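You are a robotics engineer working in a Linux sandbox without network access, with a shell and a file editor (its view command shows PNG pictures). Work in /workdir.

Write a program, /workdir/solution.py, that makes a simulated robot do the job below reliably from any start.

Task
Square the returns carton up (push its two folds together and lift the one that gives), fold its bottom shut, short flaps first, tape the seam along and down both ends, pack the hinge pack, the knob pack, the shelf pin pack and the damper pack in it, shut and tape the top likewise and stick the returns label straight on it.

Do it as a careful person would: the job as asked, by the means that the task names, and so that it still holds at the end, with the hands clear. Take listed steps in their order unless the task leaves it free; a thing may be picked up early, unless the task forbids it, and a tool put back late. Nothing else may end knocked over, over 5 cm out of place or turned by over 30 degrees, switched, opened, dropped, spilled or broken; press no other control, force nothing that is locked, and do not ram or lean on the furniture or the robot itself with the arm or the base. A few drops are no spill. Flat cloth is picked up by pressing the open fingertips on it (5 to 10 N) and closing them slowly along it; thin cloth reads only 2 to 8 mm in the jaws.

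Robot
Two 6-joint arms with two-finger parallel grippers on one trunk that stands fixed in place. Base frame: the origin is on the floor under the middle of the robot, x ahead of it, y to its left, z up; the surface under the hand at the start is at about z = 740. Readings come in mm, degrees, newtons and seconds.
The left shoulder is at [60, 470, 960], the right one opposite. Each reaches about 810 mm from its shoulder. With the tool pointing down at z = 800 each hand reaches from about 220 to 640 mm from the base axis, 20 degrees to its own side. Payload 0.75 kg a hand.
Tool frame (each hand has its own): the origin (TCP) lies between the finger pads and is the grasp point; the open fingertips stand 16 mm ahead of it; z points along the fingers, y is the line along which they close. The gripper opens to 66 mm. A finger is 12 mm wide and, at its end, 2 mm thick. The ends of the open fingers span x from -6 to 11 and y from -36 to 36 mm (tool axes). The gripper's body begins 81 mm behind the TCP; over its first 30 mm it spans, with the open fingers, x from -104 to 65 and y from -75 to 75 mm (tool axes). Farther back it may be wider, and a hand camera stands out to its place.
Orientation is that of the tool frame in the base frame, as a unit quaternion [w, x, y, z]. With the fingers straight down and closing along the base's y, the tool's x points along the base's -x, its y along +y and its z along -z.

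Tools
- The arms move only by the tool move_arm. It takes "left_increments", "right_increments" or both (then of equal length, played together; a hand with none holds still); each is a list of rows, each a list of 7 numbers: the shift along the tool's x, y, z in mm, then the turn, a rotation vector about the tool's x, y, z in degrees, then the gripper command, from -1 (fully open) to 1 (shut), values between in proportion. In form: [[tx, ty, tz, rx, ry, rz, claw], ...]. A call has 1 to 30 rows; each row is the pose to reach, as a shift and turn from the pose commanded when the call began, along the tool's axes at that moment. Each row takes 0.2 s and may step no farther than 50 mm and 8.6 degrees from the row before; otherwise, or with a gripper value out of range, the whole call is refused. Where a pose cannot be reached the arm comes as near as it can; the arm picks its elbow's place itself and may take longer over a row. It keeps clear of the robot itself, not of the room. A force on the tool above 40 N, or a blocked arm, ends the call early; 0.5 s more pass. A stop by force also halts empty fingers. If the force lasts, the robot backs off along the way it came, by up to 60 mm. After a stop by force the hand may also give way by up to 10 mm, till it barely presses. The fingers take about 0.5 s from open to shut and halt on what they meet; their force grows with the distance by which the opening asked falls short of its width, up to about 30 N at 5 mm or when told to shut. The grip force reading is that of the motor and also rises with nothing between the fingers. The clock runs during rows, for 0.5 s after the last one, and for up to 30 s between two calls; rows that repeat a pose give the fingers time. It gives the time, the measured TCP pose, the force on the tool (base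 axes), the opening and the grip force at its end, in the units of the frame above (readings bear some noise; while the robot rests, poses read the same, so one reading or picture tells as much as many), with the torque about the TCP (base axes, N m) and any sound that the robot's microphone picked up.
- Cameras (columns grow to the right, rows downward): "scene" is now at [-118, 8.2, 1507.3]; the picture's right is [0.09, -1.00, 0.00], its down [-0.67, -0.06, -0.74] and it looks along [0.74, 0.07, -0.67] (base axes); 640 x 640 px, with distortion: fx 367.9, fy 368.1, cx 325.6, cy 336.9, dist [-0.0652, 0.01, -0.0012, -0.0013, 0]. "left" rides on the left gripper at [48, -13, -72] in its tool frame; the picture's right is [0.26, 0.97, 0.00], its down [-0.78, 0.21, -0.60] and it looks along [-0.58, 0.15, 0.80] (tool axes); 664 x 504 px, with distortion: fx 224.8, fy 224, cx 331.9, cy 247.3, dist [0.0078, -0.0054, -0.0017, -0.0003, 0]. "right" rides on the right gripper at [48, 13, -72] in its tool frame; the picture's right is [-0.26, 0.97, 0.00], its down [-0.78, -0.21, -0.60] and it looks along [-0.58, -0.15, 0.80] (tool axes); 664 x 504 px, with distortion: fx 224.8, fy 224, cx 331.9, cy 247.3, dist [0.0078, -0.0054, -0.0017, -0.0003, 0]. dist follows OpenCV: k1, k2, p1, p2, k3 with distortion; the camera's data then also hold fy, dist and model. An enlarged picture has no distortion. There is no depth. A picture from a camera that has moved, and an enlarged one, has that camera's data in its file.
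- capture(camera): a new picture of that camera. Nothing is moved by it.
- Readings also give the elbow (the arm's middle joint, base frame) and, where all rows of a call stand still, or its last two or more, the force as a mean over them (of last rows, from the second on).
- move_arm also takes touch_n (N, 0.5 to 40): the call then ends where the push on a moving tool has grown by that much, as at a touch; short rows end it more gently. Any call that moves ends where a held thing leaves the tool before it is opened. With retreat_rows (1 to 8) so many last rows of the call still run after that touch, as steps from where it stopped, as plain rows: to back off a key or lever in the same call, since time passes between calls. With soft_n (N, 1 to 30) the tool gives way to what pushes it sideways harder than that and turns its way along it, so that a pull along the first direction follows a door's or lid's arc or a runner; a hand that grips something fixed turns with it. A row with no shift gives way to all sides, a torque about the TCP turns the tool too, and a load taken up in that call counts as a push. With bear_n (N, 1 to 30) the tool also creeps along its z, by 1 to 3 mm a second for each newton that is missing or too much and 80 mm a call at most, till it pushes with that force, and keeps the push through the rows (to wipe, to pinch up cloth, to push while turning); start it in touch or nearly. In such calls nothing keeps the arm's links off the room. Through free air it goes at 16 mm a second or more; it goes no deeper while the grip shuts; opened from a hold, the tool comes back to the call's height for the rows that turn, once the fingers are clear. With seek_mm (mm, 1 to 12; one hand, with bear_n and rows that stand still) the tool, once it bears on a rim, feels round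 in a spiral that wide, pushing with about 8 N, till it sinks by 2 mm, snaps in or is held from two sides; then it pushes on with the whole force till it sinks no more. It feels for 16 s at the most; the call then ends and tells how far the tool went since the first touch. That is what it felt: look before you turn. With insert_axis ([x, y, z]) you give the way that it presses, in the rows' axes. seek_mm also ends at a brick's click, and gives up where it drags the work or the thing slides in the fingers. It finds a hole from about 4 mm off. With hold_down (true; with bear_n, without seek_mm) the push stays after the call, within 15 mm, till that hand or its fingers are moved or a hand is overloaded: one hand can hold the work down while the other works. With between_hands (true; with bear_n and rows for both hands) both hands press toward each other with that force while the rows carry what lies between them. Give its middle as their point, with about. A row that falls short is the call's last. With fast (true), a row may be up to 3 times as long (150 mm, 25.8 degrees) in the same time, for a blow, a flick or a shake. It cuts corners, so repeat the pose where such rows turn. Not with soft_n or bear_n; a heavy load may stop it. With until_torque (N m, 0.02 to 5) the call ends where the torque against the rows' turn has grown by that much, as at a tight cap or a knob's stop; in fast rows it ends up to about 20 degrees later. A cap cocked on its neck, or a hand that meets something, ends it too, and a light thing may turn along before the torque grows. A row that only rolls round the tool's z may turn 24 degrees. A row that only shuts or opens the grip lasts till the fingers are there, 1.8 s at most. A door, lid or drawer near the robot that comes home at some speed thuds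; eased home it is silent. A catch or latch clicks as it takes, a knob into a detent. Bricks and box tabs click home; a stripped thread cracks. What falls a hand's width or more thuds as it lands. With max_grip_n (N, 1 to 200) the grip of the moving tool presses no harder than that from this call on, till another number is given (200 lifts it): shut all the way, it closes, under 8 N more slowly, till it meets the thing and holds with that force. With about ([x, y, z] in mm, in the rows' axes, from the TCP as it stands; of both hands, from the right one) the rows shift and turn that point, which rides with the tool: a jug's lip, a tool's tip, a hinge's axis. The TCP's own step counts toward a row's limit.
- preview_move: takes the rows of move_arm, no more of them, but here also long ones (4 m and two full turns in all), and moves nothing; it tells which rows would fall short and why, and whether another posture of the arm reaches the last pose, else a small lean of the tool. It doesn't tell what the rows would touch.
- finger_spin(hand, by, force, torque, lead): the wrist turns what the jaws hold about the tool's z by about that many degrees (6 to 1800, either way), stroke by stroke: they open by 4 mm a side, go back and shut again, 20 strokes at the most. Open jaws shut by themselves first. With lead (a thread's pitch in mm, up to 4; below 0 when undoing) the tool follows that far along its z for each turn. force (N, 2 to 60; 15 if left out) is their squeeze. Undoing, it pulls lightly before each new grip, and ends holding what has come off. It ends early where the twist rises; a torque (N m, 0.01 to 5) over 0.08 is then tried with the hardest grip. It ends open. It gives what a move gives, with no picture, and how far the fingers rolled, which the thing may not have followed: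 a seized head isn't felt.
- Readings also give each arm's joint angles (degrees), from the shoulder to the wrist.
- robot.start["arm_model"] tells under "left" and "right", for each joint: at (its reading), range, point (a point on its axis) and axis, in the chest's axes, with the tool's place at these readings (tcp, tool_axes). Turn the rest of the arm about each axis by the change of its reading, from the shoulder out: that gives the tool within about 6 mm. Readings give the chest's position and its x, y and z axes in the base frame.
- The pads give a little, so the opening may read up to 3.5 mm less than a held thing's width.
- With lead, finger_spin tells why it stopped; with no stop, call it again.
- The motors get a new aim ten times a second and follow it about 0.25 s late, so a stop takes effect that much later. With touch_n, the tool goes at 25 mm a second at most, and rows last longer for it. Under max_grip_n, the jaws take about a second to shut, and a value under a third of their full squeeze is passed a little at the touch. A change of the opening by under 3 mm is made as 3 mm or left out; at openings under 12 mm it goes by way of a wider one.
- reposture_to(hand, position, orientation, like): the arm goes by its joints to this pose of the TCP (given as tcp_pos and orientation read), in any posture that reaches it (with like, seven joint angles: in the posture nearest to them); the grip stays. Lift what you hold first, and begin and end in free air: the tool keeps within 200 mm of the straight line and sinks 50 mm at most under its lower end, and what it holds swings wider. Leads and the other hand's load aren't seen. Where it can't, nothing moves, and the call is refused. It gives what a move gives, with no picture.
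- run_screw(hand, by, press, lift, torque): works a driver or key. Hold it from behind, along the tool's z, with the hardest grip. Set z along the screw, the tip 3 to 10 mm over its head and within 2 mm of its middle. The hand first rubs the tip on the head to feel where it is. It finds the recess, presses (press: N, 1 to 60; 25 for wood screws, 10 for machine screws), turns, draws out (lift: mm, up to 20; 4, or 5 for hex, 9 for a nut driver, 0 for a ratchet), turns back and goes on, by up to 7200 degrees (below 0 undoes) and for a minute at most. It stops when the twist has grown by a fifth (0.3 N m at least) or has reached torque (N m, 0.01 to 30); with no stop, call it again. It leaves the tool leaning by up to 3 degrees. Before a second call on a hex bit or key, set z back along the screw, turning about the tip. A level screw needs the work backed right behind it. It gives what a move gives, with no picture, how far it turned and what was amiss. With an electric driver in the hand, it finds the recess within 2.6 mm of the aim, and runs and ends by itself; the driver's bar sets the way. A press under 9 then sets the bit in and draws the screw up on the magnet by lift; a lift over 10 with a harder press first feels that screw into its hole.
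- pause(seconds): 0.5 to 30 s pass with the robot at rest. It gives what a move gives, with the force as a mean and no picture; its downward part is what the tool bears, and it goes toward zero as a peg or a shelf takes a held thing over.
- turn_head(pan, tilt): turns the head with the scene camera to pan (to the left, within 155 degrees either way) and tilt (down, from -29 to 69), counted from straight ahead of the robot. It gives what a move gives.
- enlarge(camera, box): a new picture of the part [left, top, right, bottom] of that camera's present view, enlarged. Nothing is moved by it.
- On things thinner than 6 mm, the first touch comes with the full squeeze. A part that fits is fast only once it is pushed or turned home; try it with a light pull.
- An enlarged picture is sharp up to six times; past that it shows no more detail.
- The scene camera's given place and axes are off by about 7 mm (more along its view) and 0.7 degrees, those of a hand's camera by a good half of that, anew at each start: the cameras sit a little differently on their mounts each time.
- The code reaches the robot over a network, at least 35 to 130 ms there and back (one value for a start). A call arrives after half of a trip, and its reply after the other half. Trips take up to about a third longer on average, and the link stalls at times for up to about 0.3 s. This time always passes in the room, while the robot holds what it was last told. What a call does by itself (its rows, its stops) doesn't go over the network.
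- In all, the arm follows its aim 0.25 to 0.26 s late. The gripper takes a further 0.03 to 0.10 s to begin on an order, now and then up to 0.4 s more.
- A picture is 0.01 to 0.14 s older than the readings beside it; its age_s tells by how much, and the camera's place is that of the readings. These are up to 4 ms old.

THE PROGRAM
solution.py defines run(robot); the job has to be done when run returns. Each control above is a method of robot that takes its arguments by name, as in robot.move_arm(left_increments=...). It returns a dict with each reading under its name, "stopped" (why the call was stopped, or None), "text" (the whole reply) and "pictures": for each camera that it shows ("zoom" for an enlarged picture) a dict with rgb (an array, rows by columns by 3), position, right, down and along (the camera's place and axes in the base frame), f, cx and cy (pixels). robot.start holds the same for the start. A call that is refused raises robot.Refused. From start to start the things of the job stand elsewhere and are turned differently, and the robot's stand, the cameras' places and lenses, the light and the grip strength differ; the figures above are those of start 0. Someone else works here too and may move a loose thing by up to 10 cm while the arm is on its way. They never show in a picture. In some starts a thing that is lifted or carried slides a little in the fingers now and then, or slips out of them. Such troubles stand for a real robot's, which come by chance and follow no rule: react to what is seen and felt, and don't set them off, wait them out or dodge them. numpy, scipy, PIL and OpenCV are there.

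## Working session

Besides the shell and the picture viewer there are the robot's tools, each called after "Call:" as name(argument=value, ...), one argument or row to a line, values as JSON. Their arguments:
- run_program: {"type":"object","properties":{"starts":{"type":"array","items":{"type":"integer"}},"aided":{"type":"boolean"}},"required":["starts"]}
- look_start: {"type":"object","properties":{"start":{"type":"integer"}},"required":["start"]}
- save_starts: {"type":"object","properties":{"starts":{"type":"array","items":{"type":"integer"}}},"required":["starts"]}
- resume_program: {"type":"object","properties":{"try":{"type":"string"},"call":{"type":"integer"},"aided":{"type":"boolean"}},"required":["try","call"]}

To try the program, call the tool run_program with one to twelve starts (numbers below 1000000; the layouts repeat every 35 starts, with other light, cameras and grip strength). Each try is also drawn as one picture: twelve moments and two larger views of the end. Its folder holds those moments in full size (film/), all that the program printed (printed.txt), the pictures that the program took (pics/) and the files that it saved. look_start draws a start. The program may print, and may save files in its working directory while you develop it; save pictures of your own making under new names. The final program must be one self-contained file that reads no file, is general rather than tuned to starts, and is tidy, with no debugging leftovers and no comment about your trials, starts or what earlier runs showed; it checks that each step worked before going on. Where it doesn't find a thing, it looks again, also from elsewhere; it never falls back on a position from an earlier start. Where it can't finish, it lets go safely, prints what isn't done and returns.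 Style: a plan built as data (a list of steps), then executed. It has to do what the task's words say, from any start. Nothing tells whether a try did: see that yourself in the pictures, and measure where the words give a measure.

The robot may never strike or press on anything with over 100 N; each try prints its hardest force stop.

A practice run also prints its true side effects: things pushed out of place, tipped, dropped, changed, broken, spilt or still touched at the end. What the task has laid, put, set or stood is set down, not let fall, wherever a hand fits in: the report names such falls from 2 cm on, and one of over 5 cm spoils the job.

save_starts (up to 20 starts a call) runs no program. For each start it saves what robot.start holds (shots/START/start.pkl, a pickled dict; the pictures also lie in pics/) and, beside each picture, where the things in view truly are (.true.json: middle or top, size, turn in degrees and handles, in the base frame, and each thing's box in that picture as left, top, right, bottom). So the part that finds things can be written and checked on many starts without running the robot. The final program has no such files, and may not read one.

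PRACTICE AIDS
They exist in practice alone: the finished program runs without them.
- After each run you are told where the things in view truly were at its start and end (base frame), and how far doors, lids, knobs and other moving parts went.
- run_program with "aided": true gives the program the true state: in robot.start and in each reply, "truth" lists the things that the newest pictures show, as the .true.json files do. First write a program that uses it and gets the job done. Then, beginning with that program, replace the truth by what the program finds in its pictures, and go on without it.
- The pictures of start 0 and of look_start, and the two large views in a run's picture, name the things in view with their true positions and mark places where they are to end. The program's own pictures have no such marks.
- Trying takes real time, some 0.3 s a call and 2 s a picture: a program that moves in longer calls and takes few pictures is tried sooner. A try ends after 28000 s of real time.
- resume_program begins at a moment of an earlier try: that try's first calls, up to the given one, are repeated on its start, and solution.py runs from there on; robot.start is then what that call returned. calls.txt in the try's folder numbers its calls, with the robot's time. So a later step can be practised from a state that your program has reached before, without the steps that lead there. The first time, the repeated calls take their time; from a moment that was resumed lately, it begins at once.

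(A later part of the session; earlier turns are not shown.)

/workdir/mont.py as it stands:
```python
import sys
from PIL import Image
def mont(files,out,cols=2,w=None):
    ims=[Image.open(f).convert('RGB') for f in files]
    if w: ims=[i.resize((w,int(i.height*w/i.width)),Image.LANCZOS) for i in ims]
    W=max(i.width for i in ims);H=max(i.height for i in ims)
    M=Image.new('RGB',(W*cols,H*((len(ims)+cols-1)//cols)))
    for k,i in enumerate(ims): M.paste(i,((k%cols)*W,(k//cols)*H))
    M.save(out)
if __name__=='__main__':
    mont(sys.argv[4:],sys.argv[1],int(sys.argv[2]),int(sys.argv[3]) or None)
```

```bash
cd /workdir && cat dev/harness.py dev/c0.py dev/f6.py build.py dry.py last.sh
```

```text
# ======================================================= development harness
import base64, builtins, json, os, pickle, sys, time, traceback, types, zlib
from PIL import Image
np.set_printoptions(precision=1, suppress=True, linewidth=220)
_mod = types.ModuleType('sol'); sys.modules['sol'] = _mod
for _n, _c in list(globals().items()):
    if isinstance(_c, type) and _c.__module__ == Pose.__module__ and _n != 'Pose':
        _c.__module__ = 'sol'; setattr(_mod, _n, _c)
Pose.__module__ = 'sol'; _mod.Pose = Pose
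Rig.__getstate__ = lambda s: {k: v for k, v in s.__dict__.items() if k != 'robot'}
View.__getstate__ = lambda s: {**{k: v for k, v in s.__dict__.items() if k in ('told', 'pose', 'lens', 'distortion', 'balance')}, 'value': np.zeros((len(s.value), 0))}
def log(*a):
    with open('log.txt', 'a') as f: builtins.print(*a, file=f)
class Spy:
    def __init__(s, robot, n=0):
        s.robot, s.n, s.start, s.Refused, s.t = robot, n, robot.start, robot.Refused, robot.start.get('t', 0)
        s.truth = {t['name']: t for t in robot.start.get('truth', [])}; s.picture = None; s.keep = False
    def __getattr__(s, name):
        def call(**k):
            s.n += 1
            try: r = getattr(s.robot, name)(**k)
            except s.robot.Refused as e:
                log(f'#{s.n} REFUSED {name}: {str(e)[:200]}'); raise
            s.t = r.get('t', s.t)
            if 'truth' in r: s.truth = {**s.truth, **{t['name']: t for t in r['truth']}}; s.fresh = [t['name'] for t in r['truth']]
            extra = [l for l in r['text'].split('\n') if l.strip() and not l.startswith(('t:', 'left_', 'right_', 'chest', 'head pan', 'right joints', 'left joints', 'stops so far'))]
            if extra and name not in ('capture', 'enlarge', 'turn_head'): log(f'#{s.n} {name}:', *[e[:200] for e in extra])
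            for p in (r.get('pictures') or {}).values(): s.picture = p
            with open('calls.pkl', 'ab') as f: pickle.dump((s.n, name, k, {a: b for a, b in r.items() if a != 'pictures' or s.keep}), f)
            return r
        return call
def true_carton(T):
    """pose (z toward the carton's top) and corner angle"""
    g = lambda n: T.get('returns carton' + n)
    pts = {}
    for w, d in (('front', (0, -1)), ('back', (0, 1)), ('left', (-1, 0)), ('right', (1, 0))):
        for e, u in (('top', 1), ('bottom', -1)):
            if g(f' {w} {e} flap'): pts[(d[0] * 121.8, d[1] * 86.8, u * (50.5 if d[1] else 46.9))] = g(f' {w} {e} flap')['pivot']
        t = g('' if w == 'front' else f' {w} wall')
        if t: pts[(d[0] * 121.8, d[1] * 86.8, 0)] = t['centre']
    if len(pts) < 4: return None
    A = np.array(list(pts)) * (-1, 1, 1); B = np.array(list(pts.values()), float)
    R = Rotation.align_vectors(B - B.mean(0), A - A.mean(0))[0].as_matrix()
    return Pose(B.mean(0) - R @ A.mean(0), R)
def tr(*names):
    T = SPY.truth
    log('    T', *[f"{''.join(w[:2] if w in('back',) else w[0] for w in k.split()[2:4])}={t['now']:.0f}" for k, t in sorted(T.items(), key=lambda kv: kv[0].split()[::-1]) if 'now' in t and abs(t['now']) > 2.5 and k in SPY.fresh and 'right wall' not in k and 'back wall' not in k],
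        *[f"| {k.split()[-2][:3]}{k.split()[-1][:3]} {np.array(t['centre']).astype(int)} y{t['yaw']:.0f} t{t['tilt']:.0f}" for k, t in T.items() if k in ('returns carton',) + names])
def st(note='', hands=HANDS):
    out = []
    for h in ([hands] if isinstance(hands, str) else hands):
        a = RIG.arms[h]
        out.append(f"{h[0]} {a.pose.p.round().astype(int)} e{(a.pose.p - a.target.p)} q{np.round(a.joints - a.goal, 1)} F{np.round(RIG.readings[h + '_ft_force']).astype(int)} w{RIG.width(h)}")
    log(f'#{SPY.n} t{SPY.t:.0f} {note}:', ' ; '.join(out))
def pic(name, at=None, span=500, camera='scene'):
    if at is not None and RIG.overview is None: RIG.look()
    v = RIG.look(camera, None if at is None else np.array(at, float), span)
    Image.fromarray(v.rgb).save(name + '.png'); pickle.dump((SPY.picture, v.pose, RIG.arms, SPY.truth), open(name + '.pkl', 'wb'))
    return v
def mark(name):
    os.makedirs('marks', exist_ok=True); pickle.dump((SPY.n, JOB), open(f'mark_{name}.pkl', 'wb')); log(f'== mark {name} #{SPY.n} t{SPY.t:.0f}')
_leg = Rig.leg
def _checked_leg(arm, state, waypoint):
    way = _leg(arm, state, waypoint); c, r = arm.balls(way[:, :6])
    for name, boxes in RIG.obstacles.items():
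        g = min([(box_distance(b, c) - r).min() for b in boxes], default=99)
        if g < (-5 if name == 'table' else 2) and name != 'carton': log(f'    !! #{SPY.n + 1} {arm.name} near {name}: {g:.0f}')
    return way
Rig.leg = staticmethod(_checked_leg)
_move = Rig.move
def _checked_move(s, *a, **k):
    out = _move(s, *a, **k); (c, r), (d, e) = s.left.balls(s.left.goal), s.right.balls(s.right.goal)
    g = (norm(c[0][:, None] - d[0]) - r[:, None] - e).min()
    if g < 5: log(f'    !! #{SPY.n} arms {g:.0f} apart')
    return out
Rig.move = _checked_move
KNOWN = {'left': [.45, .4, -.35, -3.0, .45, -1.5, 0, -2, 1.7, .2, 0, -.45], 'right': [.4, -.35, .3, -1.9, 1.6, -1.3, 5.5, 1, -1.7, -.2, -.1, .4]}
def run(robot):
    global SPY, JOB, RIG
    if STATE:
        n, JOB = pickle.loads(zlib.decompress(base64.b64decode(STATE))); SPY = Spy(robot, n); JOB.rig.robot = SPY; JOB.rig.read(robot.start)
    else:
        SPY = Spy(robot); JOB = Job(SPY)
    RIG = JOB.rig
    try: experiment(JOB, RIG)
    except Exception:
        log(traceback.format_exc()[-1500:])
        try: pic('fail'); tr()
        except Exception: pass
DOWN = axes(-Z, y=Y)
def begin(job, rig):
    for h in HANDS:
        rig.arms[h].error = np.array(KNOWN[h]); rig.relax(h)
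    st('relaxed')
    rig.move(speed=250, left=REST, right=REST); st('rest')
    rig.call('turn_head', pan=-10, tilt=52); pic('start')
    P = lambda n, a=0: Pose(SPY.truth[n]['centre'], turn((SPY.truth[n]['yaw'] + a) * Z))
    job.note('tape gun', P('red tape gun') @ Pose((142, -51.5, 0))); job.note('label', P('returns label', 90))
    for n in PACKS: job.note(n, P(n))
def gun_hold(lean, x=-182):
    return placing((3, 0, 4), (x, 33.3, -8), np.diag([-1., 1, -1]) @ turn(-lean * Y))
def true_hold(rig, hold):
    g = SPY.truth['red tape gun']; hand = rig.right.pose
    def f(x):
        G = hand @ hold.nudged(x).inverse
        return np.r_[G @ vec(-142, 51.5, 0) - g['centre'], G @ HANDLE_AT - g['handles'][0], 2 * (np.degrees(np.arccos(G.R[2, 2])) - g['tilt']), x / vec(4, 2, 4, 3, 30, 5)]
    x = least_squares(f, np.zeros(6)).x; log('   hold change', x, 'res', f(x)[:7]); return hold.nudged(x) if norm(f(x)[:6]) < 15 else hold
def standing():
    T = SPY.truth; P = [np.array(T[k]['centre']) for k in ('returns carton', 'returns carton back wall')]
    return Pose((P[0] + P[1]) / 2, turn((wrap(T['returns carton']['yaw'] + 90, 180) - 90) * Z))
def along_x():
    T = SPY.truth; P = [np.array(T[k]['centre']) for k in ('returns carton', 'returns carton back wall')]
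    return Pose((P[0] + P[1]) / 2, turn(wrap(T['returns carton']['yaw'], 180) * Z))
def on_flap(C, d, a, r=55, gap=0, most=64, F=None):
    half, z = (120, 46.9) if abs(d[0]) else (85, 50.5); b = min(a, most)
    P = C @ placing(TIP, d * (half - r * sin(a) + (3.6 + gap) * cos(a)) + Z * (z + r * cos(a) + (3.6 + gap) * sin(a)), axes(-d * cos(b) - Z * sin(b), x=Z * cos(b) - d * sin(b)))
    return P if F is None else Press(P, -F * C.R @ (d * cos(a) + Z * sin(a)))
def experiment(job, rig):
    pic('s'); C = standing(); rig.obstacles['carton'] = [(C @ Pose((0, y, 0)), (250, 6, 276)) for y in (-87, 87)] + [(C @ Pose((0, 0, -43)), (250, 180, 188))]
    rig.travel('left', REST)
    def pinch(C): return C @ Pose((0, -86.8, 122), axes(-Z, x=X))
    rig.grip(right=40)
    D = Pose((400, -60, C.p[2]), turn(-15 * Z))
    way = [pinch(C.toward(D, k / 6)) for k in range(7)]
    rig.travel('right', way[0] + 50 * Z, way); rig.move(speed=80, right=way[0]); rig.grip(force=20, right=0); st('pinched', 'right'); tr(); pic('b0', C.p + 50 * Z, 500)
    rig.move(speed=120, right=[w + 2 * Z for w in way]); st('turned', 'right'); tr(); pic('b1', C.p + 50 * Z, 500)
    rig.grip(right=66); rig.move(right=way[-1] + 55 * Z); tr()
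    C = along_x() if abs(along_x().yaw) < 45 else D; rig.obstacles['carton'] = [(C, (250, 180, 276))]; sides = dict(left=Y, right=-Y)
    for h, d in sides.items(): rig.travel(h, on_flap(C, d, 0, gap=25), [on_flap(C, d, a) for a in range(0, 91, 15)])
    mark('ready')
    for A in ([0], [10, 20], [30, 45], [60, 75], [90]):
        rig.move(speed=70, **{h: [on_flap(C, d, a, F=4) for a in A] for h, d in sides.items()}); st(A[-1]); tr()
    pic('b2', C.p + 50 * Z, 500); mark('shut')
    rig.call('pause', seconds=5)
    rig.move(speed=70, **{h: [on_flap(C, d, a) for a in (75, 60, 45, 30)] for h, d in sides.items()}); tr(); pic('b3', C.p + 50 * Z, 500); mark('creased')
    C = along_x() if abs(along_x().yaw) < 45 else D
    hold = C @ placing(TIP, (-70, 0, 54.1), axes(X * sin(25) - Z * cos(25), x=X))
    rig.obstacles['carton'] = [(C @ Pose((0, 0, -15)), (250, 180, 246))]
    rig.travel('right', REST); rig.travel('left', hold + 75 * Z, [hold]); rig.move(speed=60, left=Press(hold, -12 * Z)); st('hold'); tr(); pic('b4', C.p + 50 * Z, 500); mark('hold')
    gun = job.places['tape gun']; hold = gun_hold(37); p = gun @ hold
    rig.grip(right=44); rig.travel('right', p + 80 * Z, [p]); rig.move(speed=80, dwell=1, right=p)
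    del rig.obstacles['tape gun']; rig.grip(right=0); rig.right.load = (4, hold.inverse @ vec(-120, 50, 0))
    rig.move(speed=80, right=p + 250 * Z); pic('g'); hold = true_hold(rig, hold)
    G = C @ Pose((175, 0, 10), axes(-Y, x=-Z)) @ hold
    rig.move(right=G - 120 * Y + 40 * Z); pic('b5'); job.hold = true_hold(rig, hold); log(rig.right.goal); mark('gun')
    rig.move(right=G); log(rig.right.goal); pic('b6', C.p + 50 * Z, 600)
"""build.py            -> final solution
   build.py EXP [RUN[:start] MARK] -> development solution"""
import sys,glob,base64,zlib,pickletools
src='\n\n'.join(open(f).read() for f in sorted(glob.glob('/workdir/prog/*.py')))
if len(sys.argv)>1:
    state=None
    if len(sys.argv)>2:
        r=sys.argv[2].split(':'); d=glob.glob(f'/workdir/runs/{int(r[0]):03d}_start'+(r[1] if len(r)>1 else '*'))[0]
        raw=open(f'{d}/mark_{sys.argv[3]}.pkl','rb').read(); state=base64.b64encode(zlib.compress(raw))
        print('try',d.split('/')[-1],'call',next(a for o,a,_ in pickletools.genops(raw) if o.name.startswith('BININT')))
    src+=open('/workdir/dev/harness.py').read()+f'\nSTATE={state!r}\n'+''.join(open(f'/workdir/dev/{e}.py').read() for e in sys.argv[1].split('+'))
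compile(src,'solution.py','exec')
open('/workdir/solution.py','w').write(src)
"""kinematic dry run of solution.py; usage: dry.py [start]"""
import os,sys,json,glob,pickle,shutil
shutil.rmtree('/tmp/dry',ignore_errors=True); os.makedirs('/tmp/dry'); os.chdir('/tmp/dry')
exec(compile(open('/workdir/solution.py').read(),'/workdir/solution.py','exec'))
N=int(sys.argv[1]) if len(sys.argv)>1 else 0
class Fake:
    class Refused(Exception): pass
    def __init__(s):
        s.s0=pickle.load(open(f'/workdir/shots/{N}/start.pkl','rb')); s.A={h:Arm(h) for h in HANDS}; s.t=0
        s.q={h:np.delete(s.s0[h+'_joint angles'],2) for h in HANDS}; s.w={h:66 for h in HANDS}
        s.T=list(pickle.load(open('/workdir/runs/010_start0/start.pkl','rb'))[3].values())
        if STATE:
            J=pickle.loads(zlib.decompress(base64.b64decode(STATE)))[1]; s.q={h:J.rig.arms[h].aim for h in HANDS}; s.T=s.T+J.rig.readings.get('truth',[])
        s.start=s.reply()
    def reply(s,**k):
        r=dict(t=s.t,stopped=None,text='',truth=s.T,**k)
        for h in HANDS:
            q=s.q[h]+s.A[h].lag(s.q[h],np.zeros(6)); P=s.A[h].nominal(q)
            r.update({h+'_tcp_pos':P.p,h+'_orientation':np.roll(Rotation.from_matrix(P.R).as_quat(),1),h+'_joint angles':np.insert(q,2,0),h+'_gripper_width':round(s.w[h]),h+'_ft_force':[0,0,0],h+'_ft_torque':[0,0,0],h+'_grip_force':0})
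        return r
    def go(s,h,P,near):
        Q=s.A[h].nominal_postures(P); assert Q,('out of reach',h,P.p)
        q=min(Q,key=lambda q:abs(q-near).sum())
        if abs(q[4])<6 and abs(s.q[h][4])>=6: log(f'    !! #{SPY.n} {h} wrist singular',q.round())
        s.q[h]=q
    def reposture_to(s,hand,position,orientation,like):
        s.go(hand,Pose(position,Rotation.from_quat(np.roll(orientation,-1)).as_matrix()),np.delete(like,2)); s.t+=1; return s.reply()
    def move_arm(s,**k):
        for h in HANDS:
            P=s.A[h].nominal(s.q[h]); last=P; rows=k.get(h+'_increments',[]); assert len(rows)<=30
            for row in rows:
                n=P.nudged(row[:6]); assert norm(n.p-last.p)<50 and norm(turn_of(last.R.T@n.R))<8.6,'row too long'; last=n
                s.go(h,n,s.q[h]); s.w[h]=(1-row[6])*33
            if rows: T=.2*len(rows)+.7
        s.t+=T; return s.reply()
    def capture(s,camera): return s.reply(pictures={camera:s.s0['pictures'][camera]})
    def enlarge(s,camera,box): return s.reply(pictures={'zoom':s.s0['pictures'][camera]})
    def pause(s,**k): return s.reply()
    turn_head=pause
run(Fake())
L=open('log.txt').read()
print(L if os.environ.get('V') else '\n'.join(l for l in L.split('Traceback')[0].split('\n') if '!!' in l or l.startswith('>'))+L[len(L.split('Traceback')[0]):][-700:])
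d=$(ls -d /workdir/runs/* | sort -V | tail -1); [ -n "$R" ] && d=$(ls -d /workdir/runs/$R); cd $d; c=$1; w=$2; shift; shift; rm -f ../../my/m.png
F=$(for f in "$@" fail; do ls -v $f.png 2>/dev/null; done); [ -n "$F" ] && python3 ../../mont.py ../../my/m.png $c $w $F; grep -v '^ *[~^]*$' log.txt | cut -c1-${W:-230} | tail -${N:-40}; date +%T
```

```bash
cd /workdir && cat prog/20_vision.py dev/s1.py dev/f1.py dev/f5.py dev/f7.py lab.py; ls runs/037_start0
```

```text
# -------------------------------------------------------------------- vision

COLOURS = {  # hue from, hue to, saturation from, saturation to; after white balance
    "card": (24, 38, .23, .6), "tape": (22, 35, .57, 1), "brown": (20, 38, .23, 1), "warm": (-12, 36, .36, 1),
    "yellow": (37, 50, .4, 1), "red": (-12, 14, .36, 1), "green": (115, 150, .22, 1), "blue": (205, 226, .32, 1),
}


class View:
    """A picture with its camera.  Shapes are lists of convex solids, each an array of corners."""

    def __init__(self, picture, balance=None):
        frame = np.column_stack([picture["right"], picture["down"], picture["along"]])
        self.told = self.pose = Pose(picture["position"], Rotation.from_matrix(frame).as_matrix())
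        self.lens = np.array([[picture["f"], 0, picture["cx"]],
                              [0, picture.get("fy", picture["f"]), picture["cy"]], [0, 0, 1]])
        self.distortion = np.array(picture.get("dist", np.zeros(5)), float)
        self.rgb = picture["rgb"]
        self.balance = self.grey() if balance is None else balance
        even = cv2.GaussianBlur((self.rgb / self.balance / 255).astype(np.float32), (0, 0), .7)
        self.hue, self.saturation, self.value = cv2.split(cv2.cvtColor(even, cv2.COLOR_RGB2HSV))
        self.masks = {}

    def grey(self):
        """The camera's colour cast, from the many grey pixels."""
        pixels = self.rgb.reshape(-1, 3)[::7].astype(float)
        level = pixels.mean(1)
        plain = (level > 60) & (pixels.max(1) < 250) & (np.ptp(pixels, axis=1) < .3 * level)
        return np.median(pixels[plain] / level[plain, None], axis=0) if plain.sum() > 100 else np.ones(3)

    def mask(self, colour):
        """From 0 to 1 for each pixel: how far it has this colour."""
        if colour not in self.masks:
            if colour == "dark":
                found = (self.value < .27) & (self.saturation < .3) | (self.value < .1)
            else:
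                first, last, pale, deep = COLOURS[colour]
                found = (((self.hue - first) % 360 < last - first) & (self.value > .1)
                         & (self.saturation > pale) & (self.saturation <= deep))
            self.masks[colour] = cv2.GaussianBlur(found.astype(np.float32), (0, 0), .8)
        return self.masks[colour]

    def pixels(self, points):
        seen = (np.asarray(points, float) - self.pose.p) @ self.pose.R
        depth = np.maximum(seen[..., 2], 5)
        x, y = seen[..., 0] / depth, seen[..., 1] / depth
        k1, k2, p1, p2, _ = self.distortion
        r2 = np.minimum(x * x + y * y, 3.5)
        gain = 1 + k1 * r2 + k2 * r2 ** 2
        bent = np.stack([x * gain + 2 * p1 * x * y + p2 * (r2 + 2 * x * x),
                         y * gain + p1 * (r2 + 2 * y * y) + 2 * p2 * x * y], -1)
        return bent * self.lens.diagonal()[:2] + self.lens[:2, 2]

    def on_level(self, pixels, z):
        """Where the rays through these pixels meet the level z."""
        flat = cv2.undistortPoints(np.asarray(pixels, float).reshape(-1, 1, 2), self.lens, self.distortion)[:, 0]
        rays = np.column_stack([flat, np.ones(len(flat))]) @ self.pose.R.T
        return self.pose.p + rays * (z - self.pose.p[2]) / np.minimum(rays[:, 2:], -1e-3)

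    @staticmethod
    def sample(image, pixels, outside=0.0):
        grid = np.clip(pixels, -1e4, 1e4).astype(np.float32).reshape(-1, pixels.shape[-2], 2)
        values = cv2.remap(image, grid[..., 0], grid[..., 1], cv2.INTER_LINEAR, borderValue=outside)
        return values.reshape(pixels.shape[:-1])

    def silhouette(self, shape):
        image = np.zeros(self.value.shape, np.uint8)
        for solid in shape:
            corners = np.round(np.clip(self.pixels(solid), -5000, 5000) * 8).astype(np.int32)
            cv2.fillConvexPoly(image, cv2.convexHull(corners), 1, shift=3)
        return image > 0

    def outline(self, shape, step):
        """Points on a shape's outline: (the two corners they lie between, share, pixel, outward normal)."""
        corners = np.vstack(shape)
        at, depth = self.pixels(corners), (corners - self.pose.p) @ self.pose.R[:, 2]
        hulls, rows, first = [], [], 0
        for owner, solid in enumerate(shape):
            hull = first + cv2.convexHull(at[first:first + len(solid)].astype(np.float32), returnPoints=False).ravel()
            hulls.append(hull)
            first += len(solid)
            for a, b in zip(hull, np.roll(hull, -1)):
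                count = min(int(norm(at[a] - at[b]) / step + .5), 60) if depth[hull].min() > 15 else 0
                rows += [(a, b, owner, (k + .5) / count) for k in range(count)]
        rows = np.array(rows).reshape(-1, 4)
        ends, owners, share = rows[:, :2].astype(int), rows[:, 2], rows[:, 3:]
        pixel = self.pixels(corners[ends[:, 0]] * (1 - share) + corners[ends[:, 1]] * share)
        edge = at[ends[:, 1]] - at[ends[:, 0]]
        normal = edge[:, ::-1] * (1, -1) / norm(edge)[:, None]
        free = np.all((pixel > 3) & (pixel < np.array(self.value.shape[::-1]) - 4), axis=1)
        slot = 7 * self.lens[0, 0] / depth[ends].mean(1)[:, None]
        for owner, hull in enumerate(hulls):
            side = np.roll(at[hull], -1, 0) - at[hull]
            for beyond in (.5, slot):
                ray = (pixel + normal * beyond)[:, None] - at[hull]
                free &= (owners == owner) | np.any(ray[..., 0] * side[:, 1] >= ray[..., 1] * side[:, 0], axis=1)
        return ends[free], share[free], pixel[free], normal[free]

    def match(self, shape, colour, reach, step=6):
        """A shape's outline points, moved to the nearest edge of the colour; hidden ones are left out."""
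        ends, share, pixel, normal = self.outline(shape, step)
        if not len(pixel):
            return ends, share, pixel, normal
        offsets = np.arange(-reach - 3, reach + 4.)
        line = pixel[:, None] + normal[:, None] * offsets[:, None]
        inside = self.sample(self.mask(colour), line)
        hidden = self.sample(self.mask("dark"), line + 4 * normal[:, None], 1.0)
        edge = (inside[:, 1:-6] > .5) & (inside[:, 3:-4] >= .5) & (inside[:, 4:-3] < .5) & (inside[:, 7:] < .5)
        row, column = np.arange(len(pixel)), np.argmin(np.where(edge, np.abs(offsets[3:-4] + .5), 1e9), axis=1)
        good = edge[row, column] & (hidden[row, column + 3] < .3)
        before, after = inside[row, column + 3], inside[row, column + 4]
        offset = offsets[column + 3] + (before - .5) / np.maximum(before - after, 1e-3)
        return ends[good], share[good], (pixel + normal * offset[:, None])[good], normal[good]

    def misfit(self, shape, match):
        """Distances in pixels between a shape's outline and the edges matched to it."""
        ends, share, pixel, normal = match
        corners = np.vstack(shape)
        return ((self.pixels(corners[ends[:, 0]] * (1 - share) + corners[ends[:, 1]] * share) - pixel) * normal).sum(1)

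    def blobs(self, colour, least=60):
        """Patches of a colour with their holes filled, the largest first."""
        found = cv2.morphologyEx((self.mask(colour) > .5).astype(np.uint8), cv2.MORPH_CLOSE, np.ones((3, 3)))
        outlines = cv2.findContours(found, cv2.RETR_EXTERNAL, cv2.CHAIN_APPROX_SIMPLE)[0]
        return [cv2.drawContours(np.zeros_like(found), [outline], 0, 1, -1) > 0
                for outline in sorted(outlines, key=cv2.contourArea, reverse=True)[:12]
                if cv2.contourArea(outline) > least]


def fit_outlines(sights, spread, reaches=(16, 10, 6, 3), start=None):
    """Finds the numbers x for which the shapes lie on the edges that the pictures show.

    sights(x) lists (view, shape, colour) and may also move the views' cameras;
    spread tells how far from 0 each number is expected to be.
    Gives x, the number of edge points that fit, and how uncertain each number is.
    """
    spread = np.asarray(spread, float)
    x = np.zeros(len(spread)) if start is None else start
    for reach in reaches:
        matches = [view.match(shape, colour, reach) for view, shape, colour in sights(x)]
        scale = reach / 3

        def errors(trial):
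            gaps = [view.misfit(shape, match) for (view, shape, _), match in zip(sights(trial), matches)]
            gaps = np.concatenate(gaps) / scale
            return np.r_[np.sign(gaps) * np.sqrt(np.log1p(gaps ** 2)), trial / spread]

        result = least_squares(errors, x, x_scale=spread, max_nfev=6, method="trf")
        x = result.x
    doubt = np.sqrt(np.linalg.inv(result.jac.T @ result.jac).diagonal())
    return x, int(np.sum(np.abs(result.fun[:-len(x)]) < 1)), doubt


def moved(pose, shape):
    return [pose @ solid for solid in shape]


def find_on_table(view, shape, colour, rest, yaws, seed=None, anchor=(0, 0, 0)):
    """The pose of a thing that lies as `rest` does, but anywhere on the table; None if it isn't seen.

    Each patch of the colour `seed` is tried as the place of the thing's point `anchor`.
    """
    dark, best = view.mask("dark") > .5, (.6, None)
    patches = view.blobs(colour)
    for blob in view.blobs(seed) if seed else patches:
        place = view.on_level(np.argwhere(blob).mean(0)[::-1], (rest @ anchor)[2])[0]
        if not (100 < place[0] < 800 and -900 < place[1] < 700):
            continue
        guesses = [placing(anchor, place, turn(yaw * Z) @ rest.R) for yaw in yaws]
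        shadows = [view.silhouette(moved(guess, shape)) for guess in guesses]
        if not .15 < blob.sum() / max(shadows[0].sum(), 1) < 2.5:
            continue

        def overlap(shadow):
            seen = np.any([blob] + [p for p in patches if (p & shadow).sum() > .5 * p.sum()], axis=0)
            return (shadow & seen).sum() / ((shadow | seen).sum() - .7 * (shadow & dark & ~seen).sum())

        guess = guesses[np.argmax([overlap(shadow) for shadow in shadows])]
        wide = int(np.clip(np.sqrt(blob.sum()) / 5, 6, 40))
        change = fit_outlines(lambda x: [(view, moved(guess.slid(x), shape), colour)], (40, 40, 30),
                              (wide, wide, wide // 2, 4, 3))[0]
        score = overlap(view.silhouette(moved(guess.slid(change), shape)))
        if score > best[0]:
            best = score, guess.slid(change)
    return best[1]
def experiment(job, rig):
    begin(job, rig)
    c = SPY.truth['returns carton']; e = turn(c['yaw'] * Z) @ X; f = np.cross(Z, e)
    o = vec(*c['centre'][:2], TABLE) - 120 * e
    RR = axes(-Z, x=e); RL = lambda lean: axes(e * sin(lean) - Z * cos(lean), x=-e)
    def fork(a): return placing(TIP, o + e * (240 + 8 + 170 * cos(a)) + Z * (170 * sin(a) - 4), RR)
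    def push(a): return min(16, 300 * (240 + 170 * cos(a)) / (240 * 170 * sin(a)))
    now = lambda: 180 - SPY.truth['returns carton back wall']['now']
    rig.grip(right=50, left=40)
    stop = placing(TIP, o - 5 * e + 1.2 * Z, RL(23))
    rig.travel('left', stop - 12 * e + 40 * Z); rig.travel('right', fork(2) + 18 * e + 40 * Z)
    rig.move(speed=80, left=[stop - 12 * e, stop], right=[fork(2) + 18 * e, fork(2)]); mid = o + 120 * e + 80 * Z
    for A, speed, dwell in (([2], 50, 2), ([4, 7, 12], 15, 0), ([18, 22, 26, 30, 35, 42, 50, 62], 50, 0)):
      rig.move(speed=speed, dwell=dwell, left=[Press(stop, .8 * push(a) * e) for a in A], right=[Press(fork(a), -push(a) * e) for a in A]); st(A[-1]); tr()
    if now() < 40: return
    wall = lambda a: placing(TIP, o + 55 * Z + e * (51.4 * cos(a) / sin(a) - 6), RL(60))
    rig.move(speed=80, left=stop - 10 * e + 5 * Z, right=fork(62)); st('rest'); tr(); pic('b0', mid, 500)
    rig.move(left=[wall(90), wall(62)]); st('wall'); tr()
    mark('wall')
    for k, top in enumerate((90, 100, 106, 112)):
        A = np.linspace(now(), top, 5)
        rig.move(speed=70, left=[Press(wall(a), 1.4 * push(a) * e) for a in A], right=[Press(fork(a), -1.4 * push(a) * e) for a in A]); st(A[-1]); tr(); pic(f'b{k+1}', mid, 500)
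        A = np.linspace(top, top - 22, 4)
        rig.move(speed=70, left=[wall(a) - 6 * e for a in A], right=[fork(a) + 3 * e for a in A]); st('back'); tr()
        if now() > 88: break
    rig.call('pause', seconds=15); tr(); pic('b8', mid, 500)
    mark('square')
def experiment(job, rig):
    pic('s')
    c = SPY.truth['returns carton']; e = turn(c['yaw'] * Z) @ X; f = np.cross(Z, e)
    C = Pose(vec(*c['centre'][:2], lying_level(90)), axes(-f, x=e))
    def hand(C, s, gap=0): return C @ placing(TIP, (s * (123.6 + gap), 26, 10), axes(-s * X, x=Z))
    rig.grip(right=0)
    rig.move(left=rig.left.target - 20 * e + 60 * Z); rig.grip(left=66); rig.move(left=hand(C, -1, 20)); tr()
    rig.move(right=[placing(TIP, C @ vec(126, 68, 10), axes(-e - Z, x=-f)), hand(C, 1)]); rig.grip(right=66); tr(); pic('b0', C.p, 550)
    def carry(Cs, F=9, **k): rig.move(left=[Press(hand(c, -1), F * c.R[:, 0]) for c in Cs], right=[Press(hand(c, 1), -F * c.R[:, 0]) for c in Cs], **k)
    rig.move(speed=50, left=hand(C, -1)); carry([C], dwell=2); st('clamp'); tr(); mark('clamp')
    Cs = [Pose(vec(*(C.p[:2] + vec(-55, 10) * a / 90), TABLE + 88.6 * cos(a) + 137 * sin(a) + 12), turn(-a * e) @ C.R) for a in range(0, 91, 10)]
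    carry(Cs[:5], speed=100); st('half'); tr(); pic('b1', C.p, 550)
    carry(Cs[5:], speed=100); U = Cs[-1] - 11 * Z; carry([U], speed=40); st('down'); tr(); pic('b2', C.p, 550); job.U = U; mark('held')
    rig.move(speed=40, left=[hand(U, -1), hand(U, -1, 50)], right=[hand(U, 1), hand(U, 1, 50)]); tr(); pic('b3', C.p, 550); mark('free')
def experiment(job, rig):
    pic('s')
    c = SPY.truth['returns carton']; e = turn(c['yaw'] * Z) @ X; f = np.cross(Z, e)
    C = Pose(vec(*c['centre'][:2], lying_level(90)), axes(-f, x=e))
    def hand(C, s, a=0, gap=0, r=48, y=0):
        b = min(a, 78)
        return C @ placing(TIP, (s * (120 - r * sin(a) + (3.6 + gap) * cos(a)), y, 46.9 + r * cos(a) + (3.6 + gap) * sin(a)), axes(-s * X * cos(b) - Z * sin(b), x=Z * cos(b) - s * X * sin(b)))
    def push(C, s, a, F): return Press(hand(C, s, a), F * C.R @ vec(-s * cos(a), 0, -sin(a)))
    rig.grip(right=0)
    rig.move(left=rig.left.target - 20 * e + 60 * Z); rig.grip(left=66); rig.move(left=hand(C, -1, 0, 20, y=26)); tr()
    rig.move(right=[placing(TIP, C @ vec(126, 68, 10), axes(-e - Z, x=-f)), hand(C, 1, r=-37, y=26)]); rig.grip(right=66); tr()
    C = C + 26 * Z
    rig.move(speed=60, right=hand(C, 1, 0, 2)); tr(); pic('b0', C.p, 550)
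    def carry(Cs, **k): rig.move(left=[push(c, -1, 7, 5) for c in Cs], right=[push(c, 1, 7, 5) for c in Cs], **k)
    rig.move(speed=50, left=hand(C, -1)); carry([C], dwell=2); st('clamp'); tr(); mark('clamp')
    Cs = [Pose(vec(*(C.p[:2] + vec(-55, 10) * a / 90), TABLE + 88.6 * cos(a) + 137 * sin(a) + 8), turn(-a * e) @ C.R) @ Pose(26 * Y) for a in range(0, 91, 10)]
    carry(Cs[:5], speed=100); st('half'); tr(); pic('b1', C.p, 550)
    carry(Cs[5:], speed=100); U = Cs[-1] - 8 * Z; carry([U], speed=40); st('down'); tr(); pic('b2', C.p, 550); job.U = U; mark('held')
    for A in ([15, 25], [35, 45], [55, 65]):
        rig.move(speed=70, left=[push(U, -1, a, 7) for a in A], right=[push(U, 1, a, 7) for a in A]); st(A[-1]); tr()
    A = (45, 20); rig.move(left=[hand(U, -1, a) for a in A], right=[hand(U, 1, a) for a in A]); tr(); mark('creased')
    a0 = 20
    for k, top in enumerate((90, 105, 120, 135, 150)):
        U = standing(); A = np.linspace(a0, top, 6)
        rig.move(left=hand(U, -1, a0), right=hand(U, 1, a0))
        rig.move(speed=70, dwell=1, left=[push(U, -1, a, 5 * (a > a0 + 20)) for a in A], right=[push(U, 1, a, 5 * (a > a0 + 20)) for a in A]); st(top); tr(); pic(f'c{k}', U.p + 50 * Z, 500)
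        reached = SPY.truth['returns carton right bottom flap']['now']
        a0 = top * .4; A = np.linspace(top, a0, 5)
        rig.move(speed=70, left=[hand(U, -1, a) for a in A], right=[hand(U, 1, a) for a in A]); tr(); mark(f'k{k}')
        if reached < top - 12: break
def experiment(job, rig):
    pic('s'); sides = dict(left=-X, right=X)
    def at(C, d, a, F=None): return on_flap(C, d, a, r=44, most=np.interp(a, (90, 140, 180), (70, 80, 112)), gap=np.interp(a, (90, 150), (0, 4)), F=F)
    for k, (top, wait) in enumerate(((120, 1), (120, 3), (140, 1), (155, 1))):
        U = standing(); A = np.linspace(70, top, 6)
        rig.move(**{h: at(U, d, 60) for h, d in sides.items()})
        rig.move(speed=80, dwell=1, **{h: [at(U, d, a, 3 * (a > 110)) for a in A] for h, d in sides.items()})
        for _ in range(wait): rig.call('pause', seconds=30)
        tr()
        rig.move(speed=80, **{h: [at(U, d, a) for a in A[::-1]] + [at(U, d, 45)] for h, d in sides.items()}); tr(); mark(f'k{k}')
import glob as _g
for _f in sorted(_g.glob('/workdir/prog/*.py'))+['/workdir/dev/harness.py']: exec(compile(open(_f).read(),_f,'exec'))
log=print
def rd(n): return _g.glob(f'/workdir/runs/{n:03d}_*')[0] if isinstance(n,int) else f'/workdir/runs/{n[0]:03d}_start{n[1]}'
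def ld(n,name): return pickle.load(open(f'{rd(n)}/{name}.pkl','rb'))
def calls(n):
    out=[]
    with open(rd(n)+'/calls.pkl','rb') as f:
        while True:
            try: out.append(pickle.load(f))
            except EOFError: return out
def ldview(n,name):
    p,pose,arms,T=ld(n,name); v=View(p); v.pose=pose; return v,arms,T
def sheet(ims,cols,w=None,out='/workdir/my/m.png'):
    if w: ims=[cv2.resize(i,(w,int(i.shape[0]*w/i.shape[1])),interpolation=cv2.INTER_AREA) for i in ims]
    W=max(i.shape[1] for i in ims);H=max(i.shape[0] for i in ims)
    M=np.zeros((H*((len(ims)+cols-1)//cols),W*cols,3),np.uint8)
    for k,i in enumerate(ims): M[(k//cols)*H:(k//cols)*H+i.shape[0],(k%cols)*W:(k%cols)*W+i.shape[1]]=i
    Image.fromarray(M).save(out)
def sketch(im,view,shape,col=(0,255,0)):
    for solid in shape:
        cv2.polylines(im,[cv2.convexHull(np.round(np.clip(view.pixels(solid),-5000,5000)*8).astype(np.int32))],True,col,1,cv2.LINE_AA,3)
    return im
b0.pkl
b0.png
b1.pkl
b1.png
b2.pkl
b2.png
b3.pkl
b3.png
b4.pkl
b4.png
b5.pkl
b5.png
b6.pkl
b6.png
calls.pkl
calls.txt
film
film.png
g.pkl
g.png
log.txt
mark_creased.pkl
mark_gun.pkl
mark_hold.pkl
mark_ready.pkl
mark_shut.pkl
marks
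pics
printed.txt
s.pkl
s.png
solution.py
```

View /workdir/runs/037_start0/b6.png

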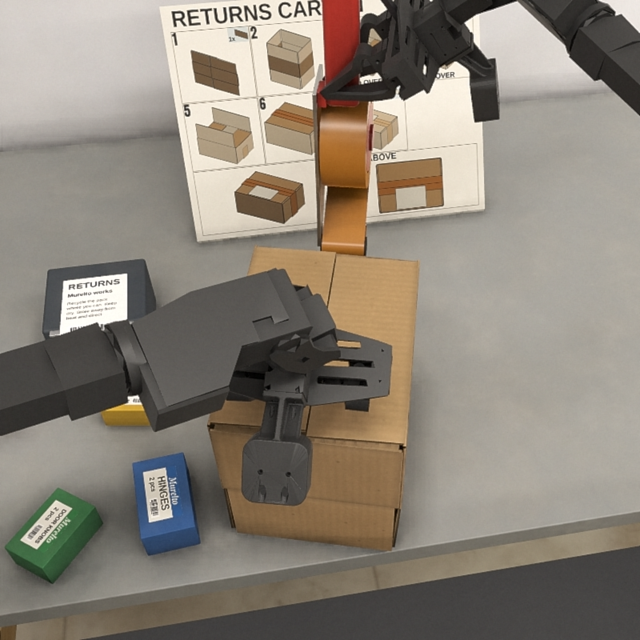

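View /workdir/start0/pics/000_scene.png

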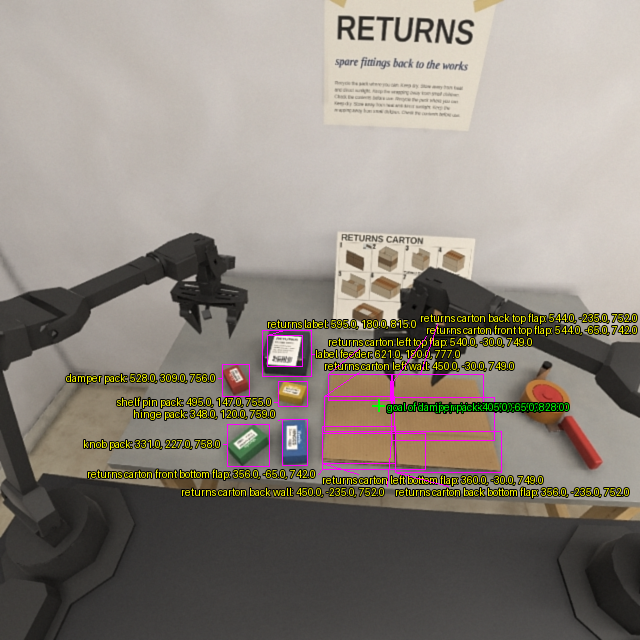

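```bash
cd /workdir && ls my | head -50; for r in 008 009 010 011 012 013 014; do echo $r $(ls runs/${r}_start0/*.png | xargs -n1 basename | tr '\n' ' '); done; cat runs/037_start0/log.txt | tail -12; cat dev/g2.py dev/g3.py
```

```text
data.pkl
m.png
pnp.pkl
starts.png
t.png
008 fail.png film.png start.png
009 a0.png a1.png a2.png film.png h0.png h1.png h2.png start.png
010 a1.png a2.png b0.png b1.png b2.png fail.png film.png start.png
011 b0.png b1.png b2.png b3.png b4.png b5.png b6.png b7.png b8.png film.png s.png
012 fail.png film.png start.png
013 b0.png b1.png b2.png fail.png film.png start.png
014 b0.png fail.png film.png start.png
== mark shut #92 t212
    T bab=52 fb=52 lb=92 rb=92 lw=88 | retcar [ 377 -148  876] y-16 t90
== mark creased #95 t221
#101 t248 hold: l [324 -44 943] e[-3.3 -0.2 -0.1] q[ 0.4 -0.   0.  -0.1  0.4  0.3] F[ 0 -1 19] w64.9 ; r [ 368 -471 1117] e[-0.1  0.1 -2. ] q[ 0.  -0.1  0.5  0.  -0.4 -0.1] F[ 1  0 -3] w65.6
    T bab=90 fb=90 lb=92 rb=92 lw=88 | retcar [ 376 -151  876] y-16 t90
== mark hold #102 t248
    !! #105 right near tape gun: -2
   hold change [ 0.9  2.   1.5 -0.1 -0.4 -1.6] res [-2.5 -0.6 -0.   2.5  1.1 -0.1  0. ]
   hold change [ 0.3 -3.4  0.6 -0.7  0.1  0.2] res [-0.9  0.3  2.5  0.1 -0.  -2.6 -0. ]
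[  8.   31.7  49.7  49.9  74.6 112.3]
== mark gun #110 t267
[ 20.8  40.1  42.6  45.4  64.5 120.6]
def experiment(job, rig):
    begin(job, rig); log(SPY.truth['red tape gun'])
    gun = job.places['tape gun']; hold = gun_hold(28); log(hold.R, gun @ HANDLE_AT)
    p = gun @ hold
    rig.grip(right=44, left=0); rig.travel('right', p + 80 * Z, [p]); rig.move(speed=80, dwell=1, right=p); st('at gun', 'right')
    rig.grip(right=0); st('gripped', 'right'); true_hold(rig, hold)
    rig.right.load = (4, hold.inverse @ vec(-120, 50, 0))
    rig.move(speed=80, dwell=3, right=p + 200 * Z); st('lifted', 'right'); true_hold(rig, hold)
    rig.grip(force=15, right=0); rig.call('pause', seconds=2); st('weak', 'right'); true_hold(rig, hold); rig.grip(right=0)
    pic('a1', gun @ ROLL_AT + 200 * Z, 400); hold = true_hold(rig, hold)
    n = vec(-cos(50), -sin(50), 0); u = np.cross(n, Z); log('travel', u)
    def at(s, h, th): return Pose(vec(520, -290, 753 + 12 + h) + s * u, axes(n, x=-(cos(th) * u + sin(th) * Z))) @ hold
    rig.move(right=at(0, 60, 70)); st('upright', 'right'); pic('a2', (480, -230, 850), 450); hold = true_hold(rig, hold)
    L = placing(TIP, (520, 10, 750), axes((.5, -.5, -1), x=-X)); rig.travel('left', L + 100 * Z); rig.move(left=Press(L, -12 * Z)); st('left', 'left')
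    job.hold = hold; mark('upright')
    for k, (s, h, th) in enumerate([(0, 3, 70), (0, -3, 70), (40, -3, 70), (100, -3, 70), (100, 30, 70), (150, 30, 70), (170, -3, 70), (200, -3, 70)]):
        rig.move(speed=50, dwell=2, right=at(s, h, th)); st(f'{s} {h} {th}', 'right'); pic(f'b{k}', (470, -230, 780), 330); true_hold(rig, hold)
    mark('laid'); log(list(SPY.truth))
def experiment(job, rig):
    hold = job.hold; pic('s')
    n = -X; u = np.cross(n, Z)
    def at(s, h, th): return Pose(vec(450, -320, 753 + 12 + h) + s * u, axes(n, x=-(cos(th) * u + sin(th) * Z))) @ hold
    rig.travel('right', at(0, 60, 70), [at(0, 0, 70), at(200, 0, 70)]); log(rig.right.goal)
    for k, (s, h, th) in enumerate([(0, 3, 70), (0, -6, 70), (40, -6, 70), (100, -6, 70), (100, 30, 70), (130, 30, 70), (150, -10, 70), (200, -10, 70), (200, 60, 70)]):
        rig.move(speed=50, dwell=2, right=at(s, h, th)); st(f'{s} {h} {th}', 'right'); pic(f'b{k}', (450, -220, 780), 330); true_hold(rig, hold)
        mark(f'k{k}')
    log(list(SPY.truth))
```

```bash
cd /workdir && python3 mont.py my/m.png 3 520 runs/009_start0/a0.png runs/010_start0/a1.png runs/011_start0/b1.png runs/011_start0/b4.png runs/009_start0/a2.png runs/037_start0/b5.png
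```

```text
(no output)
```

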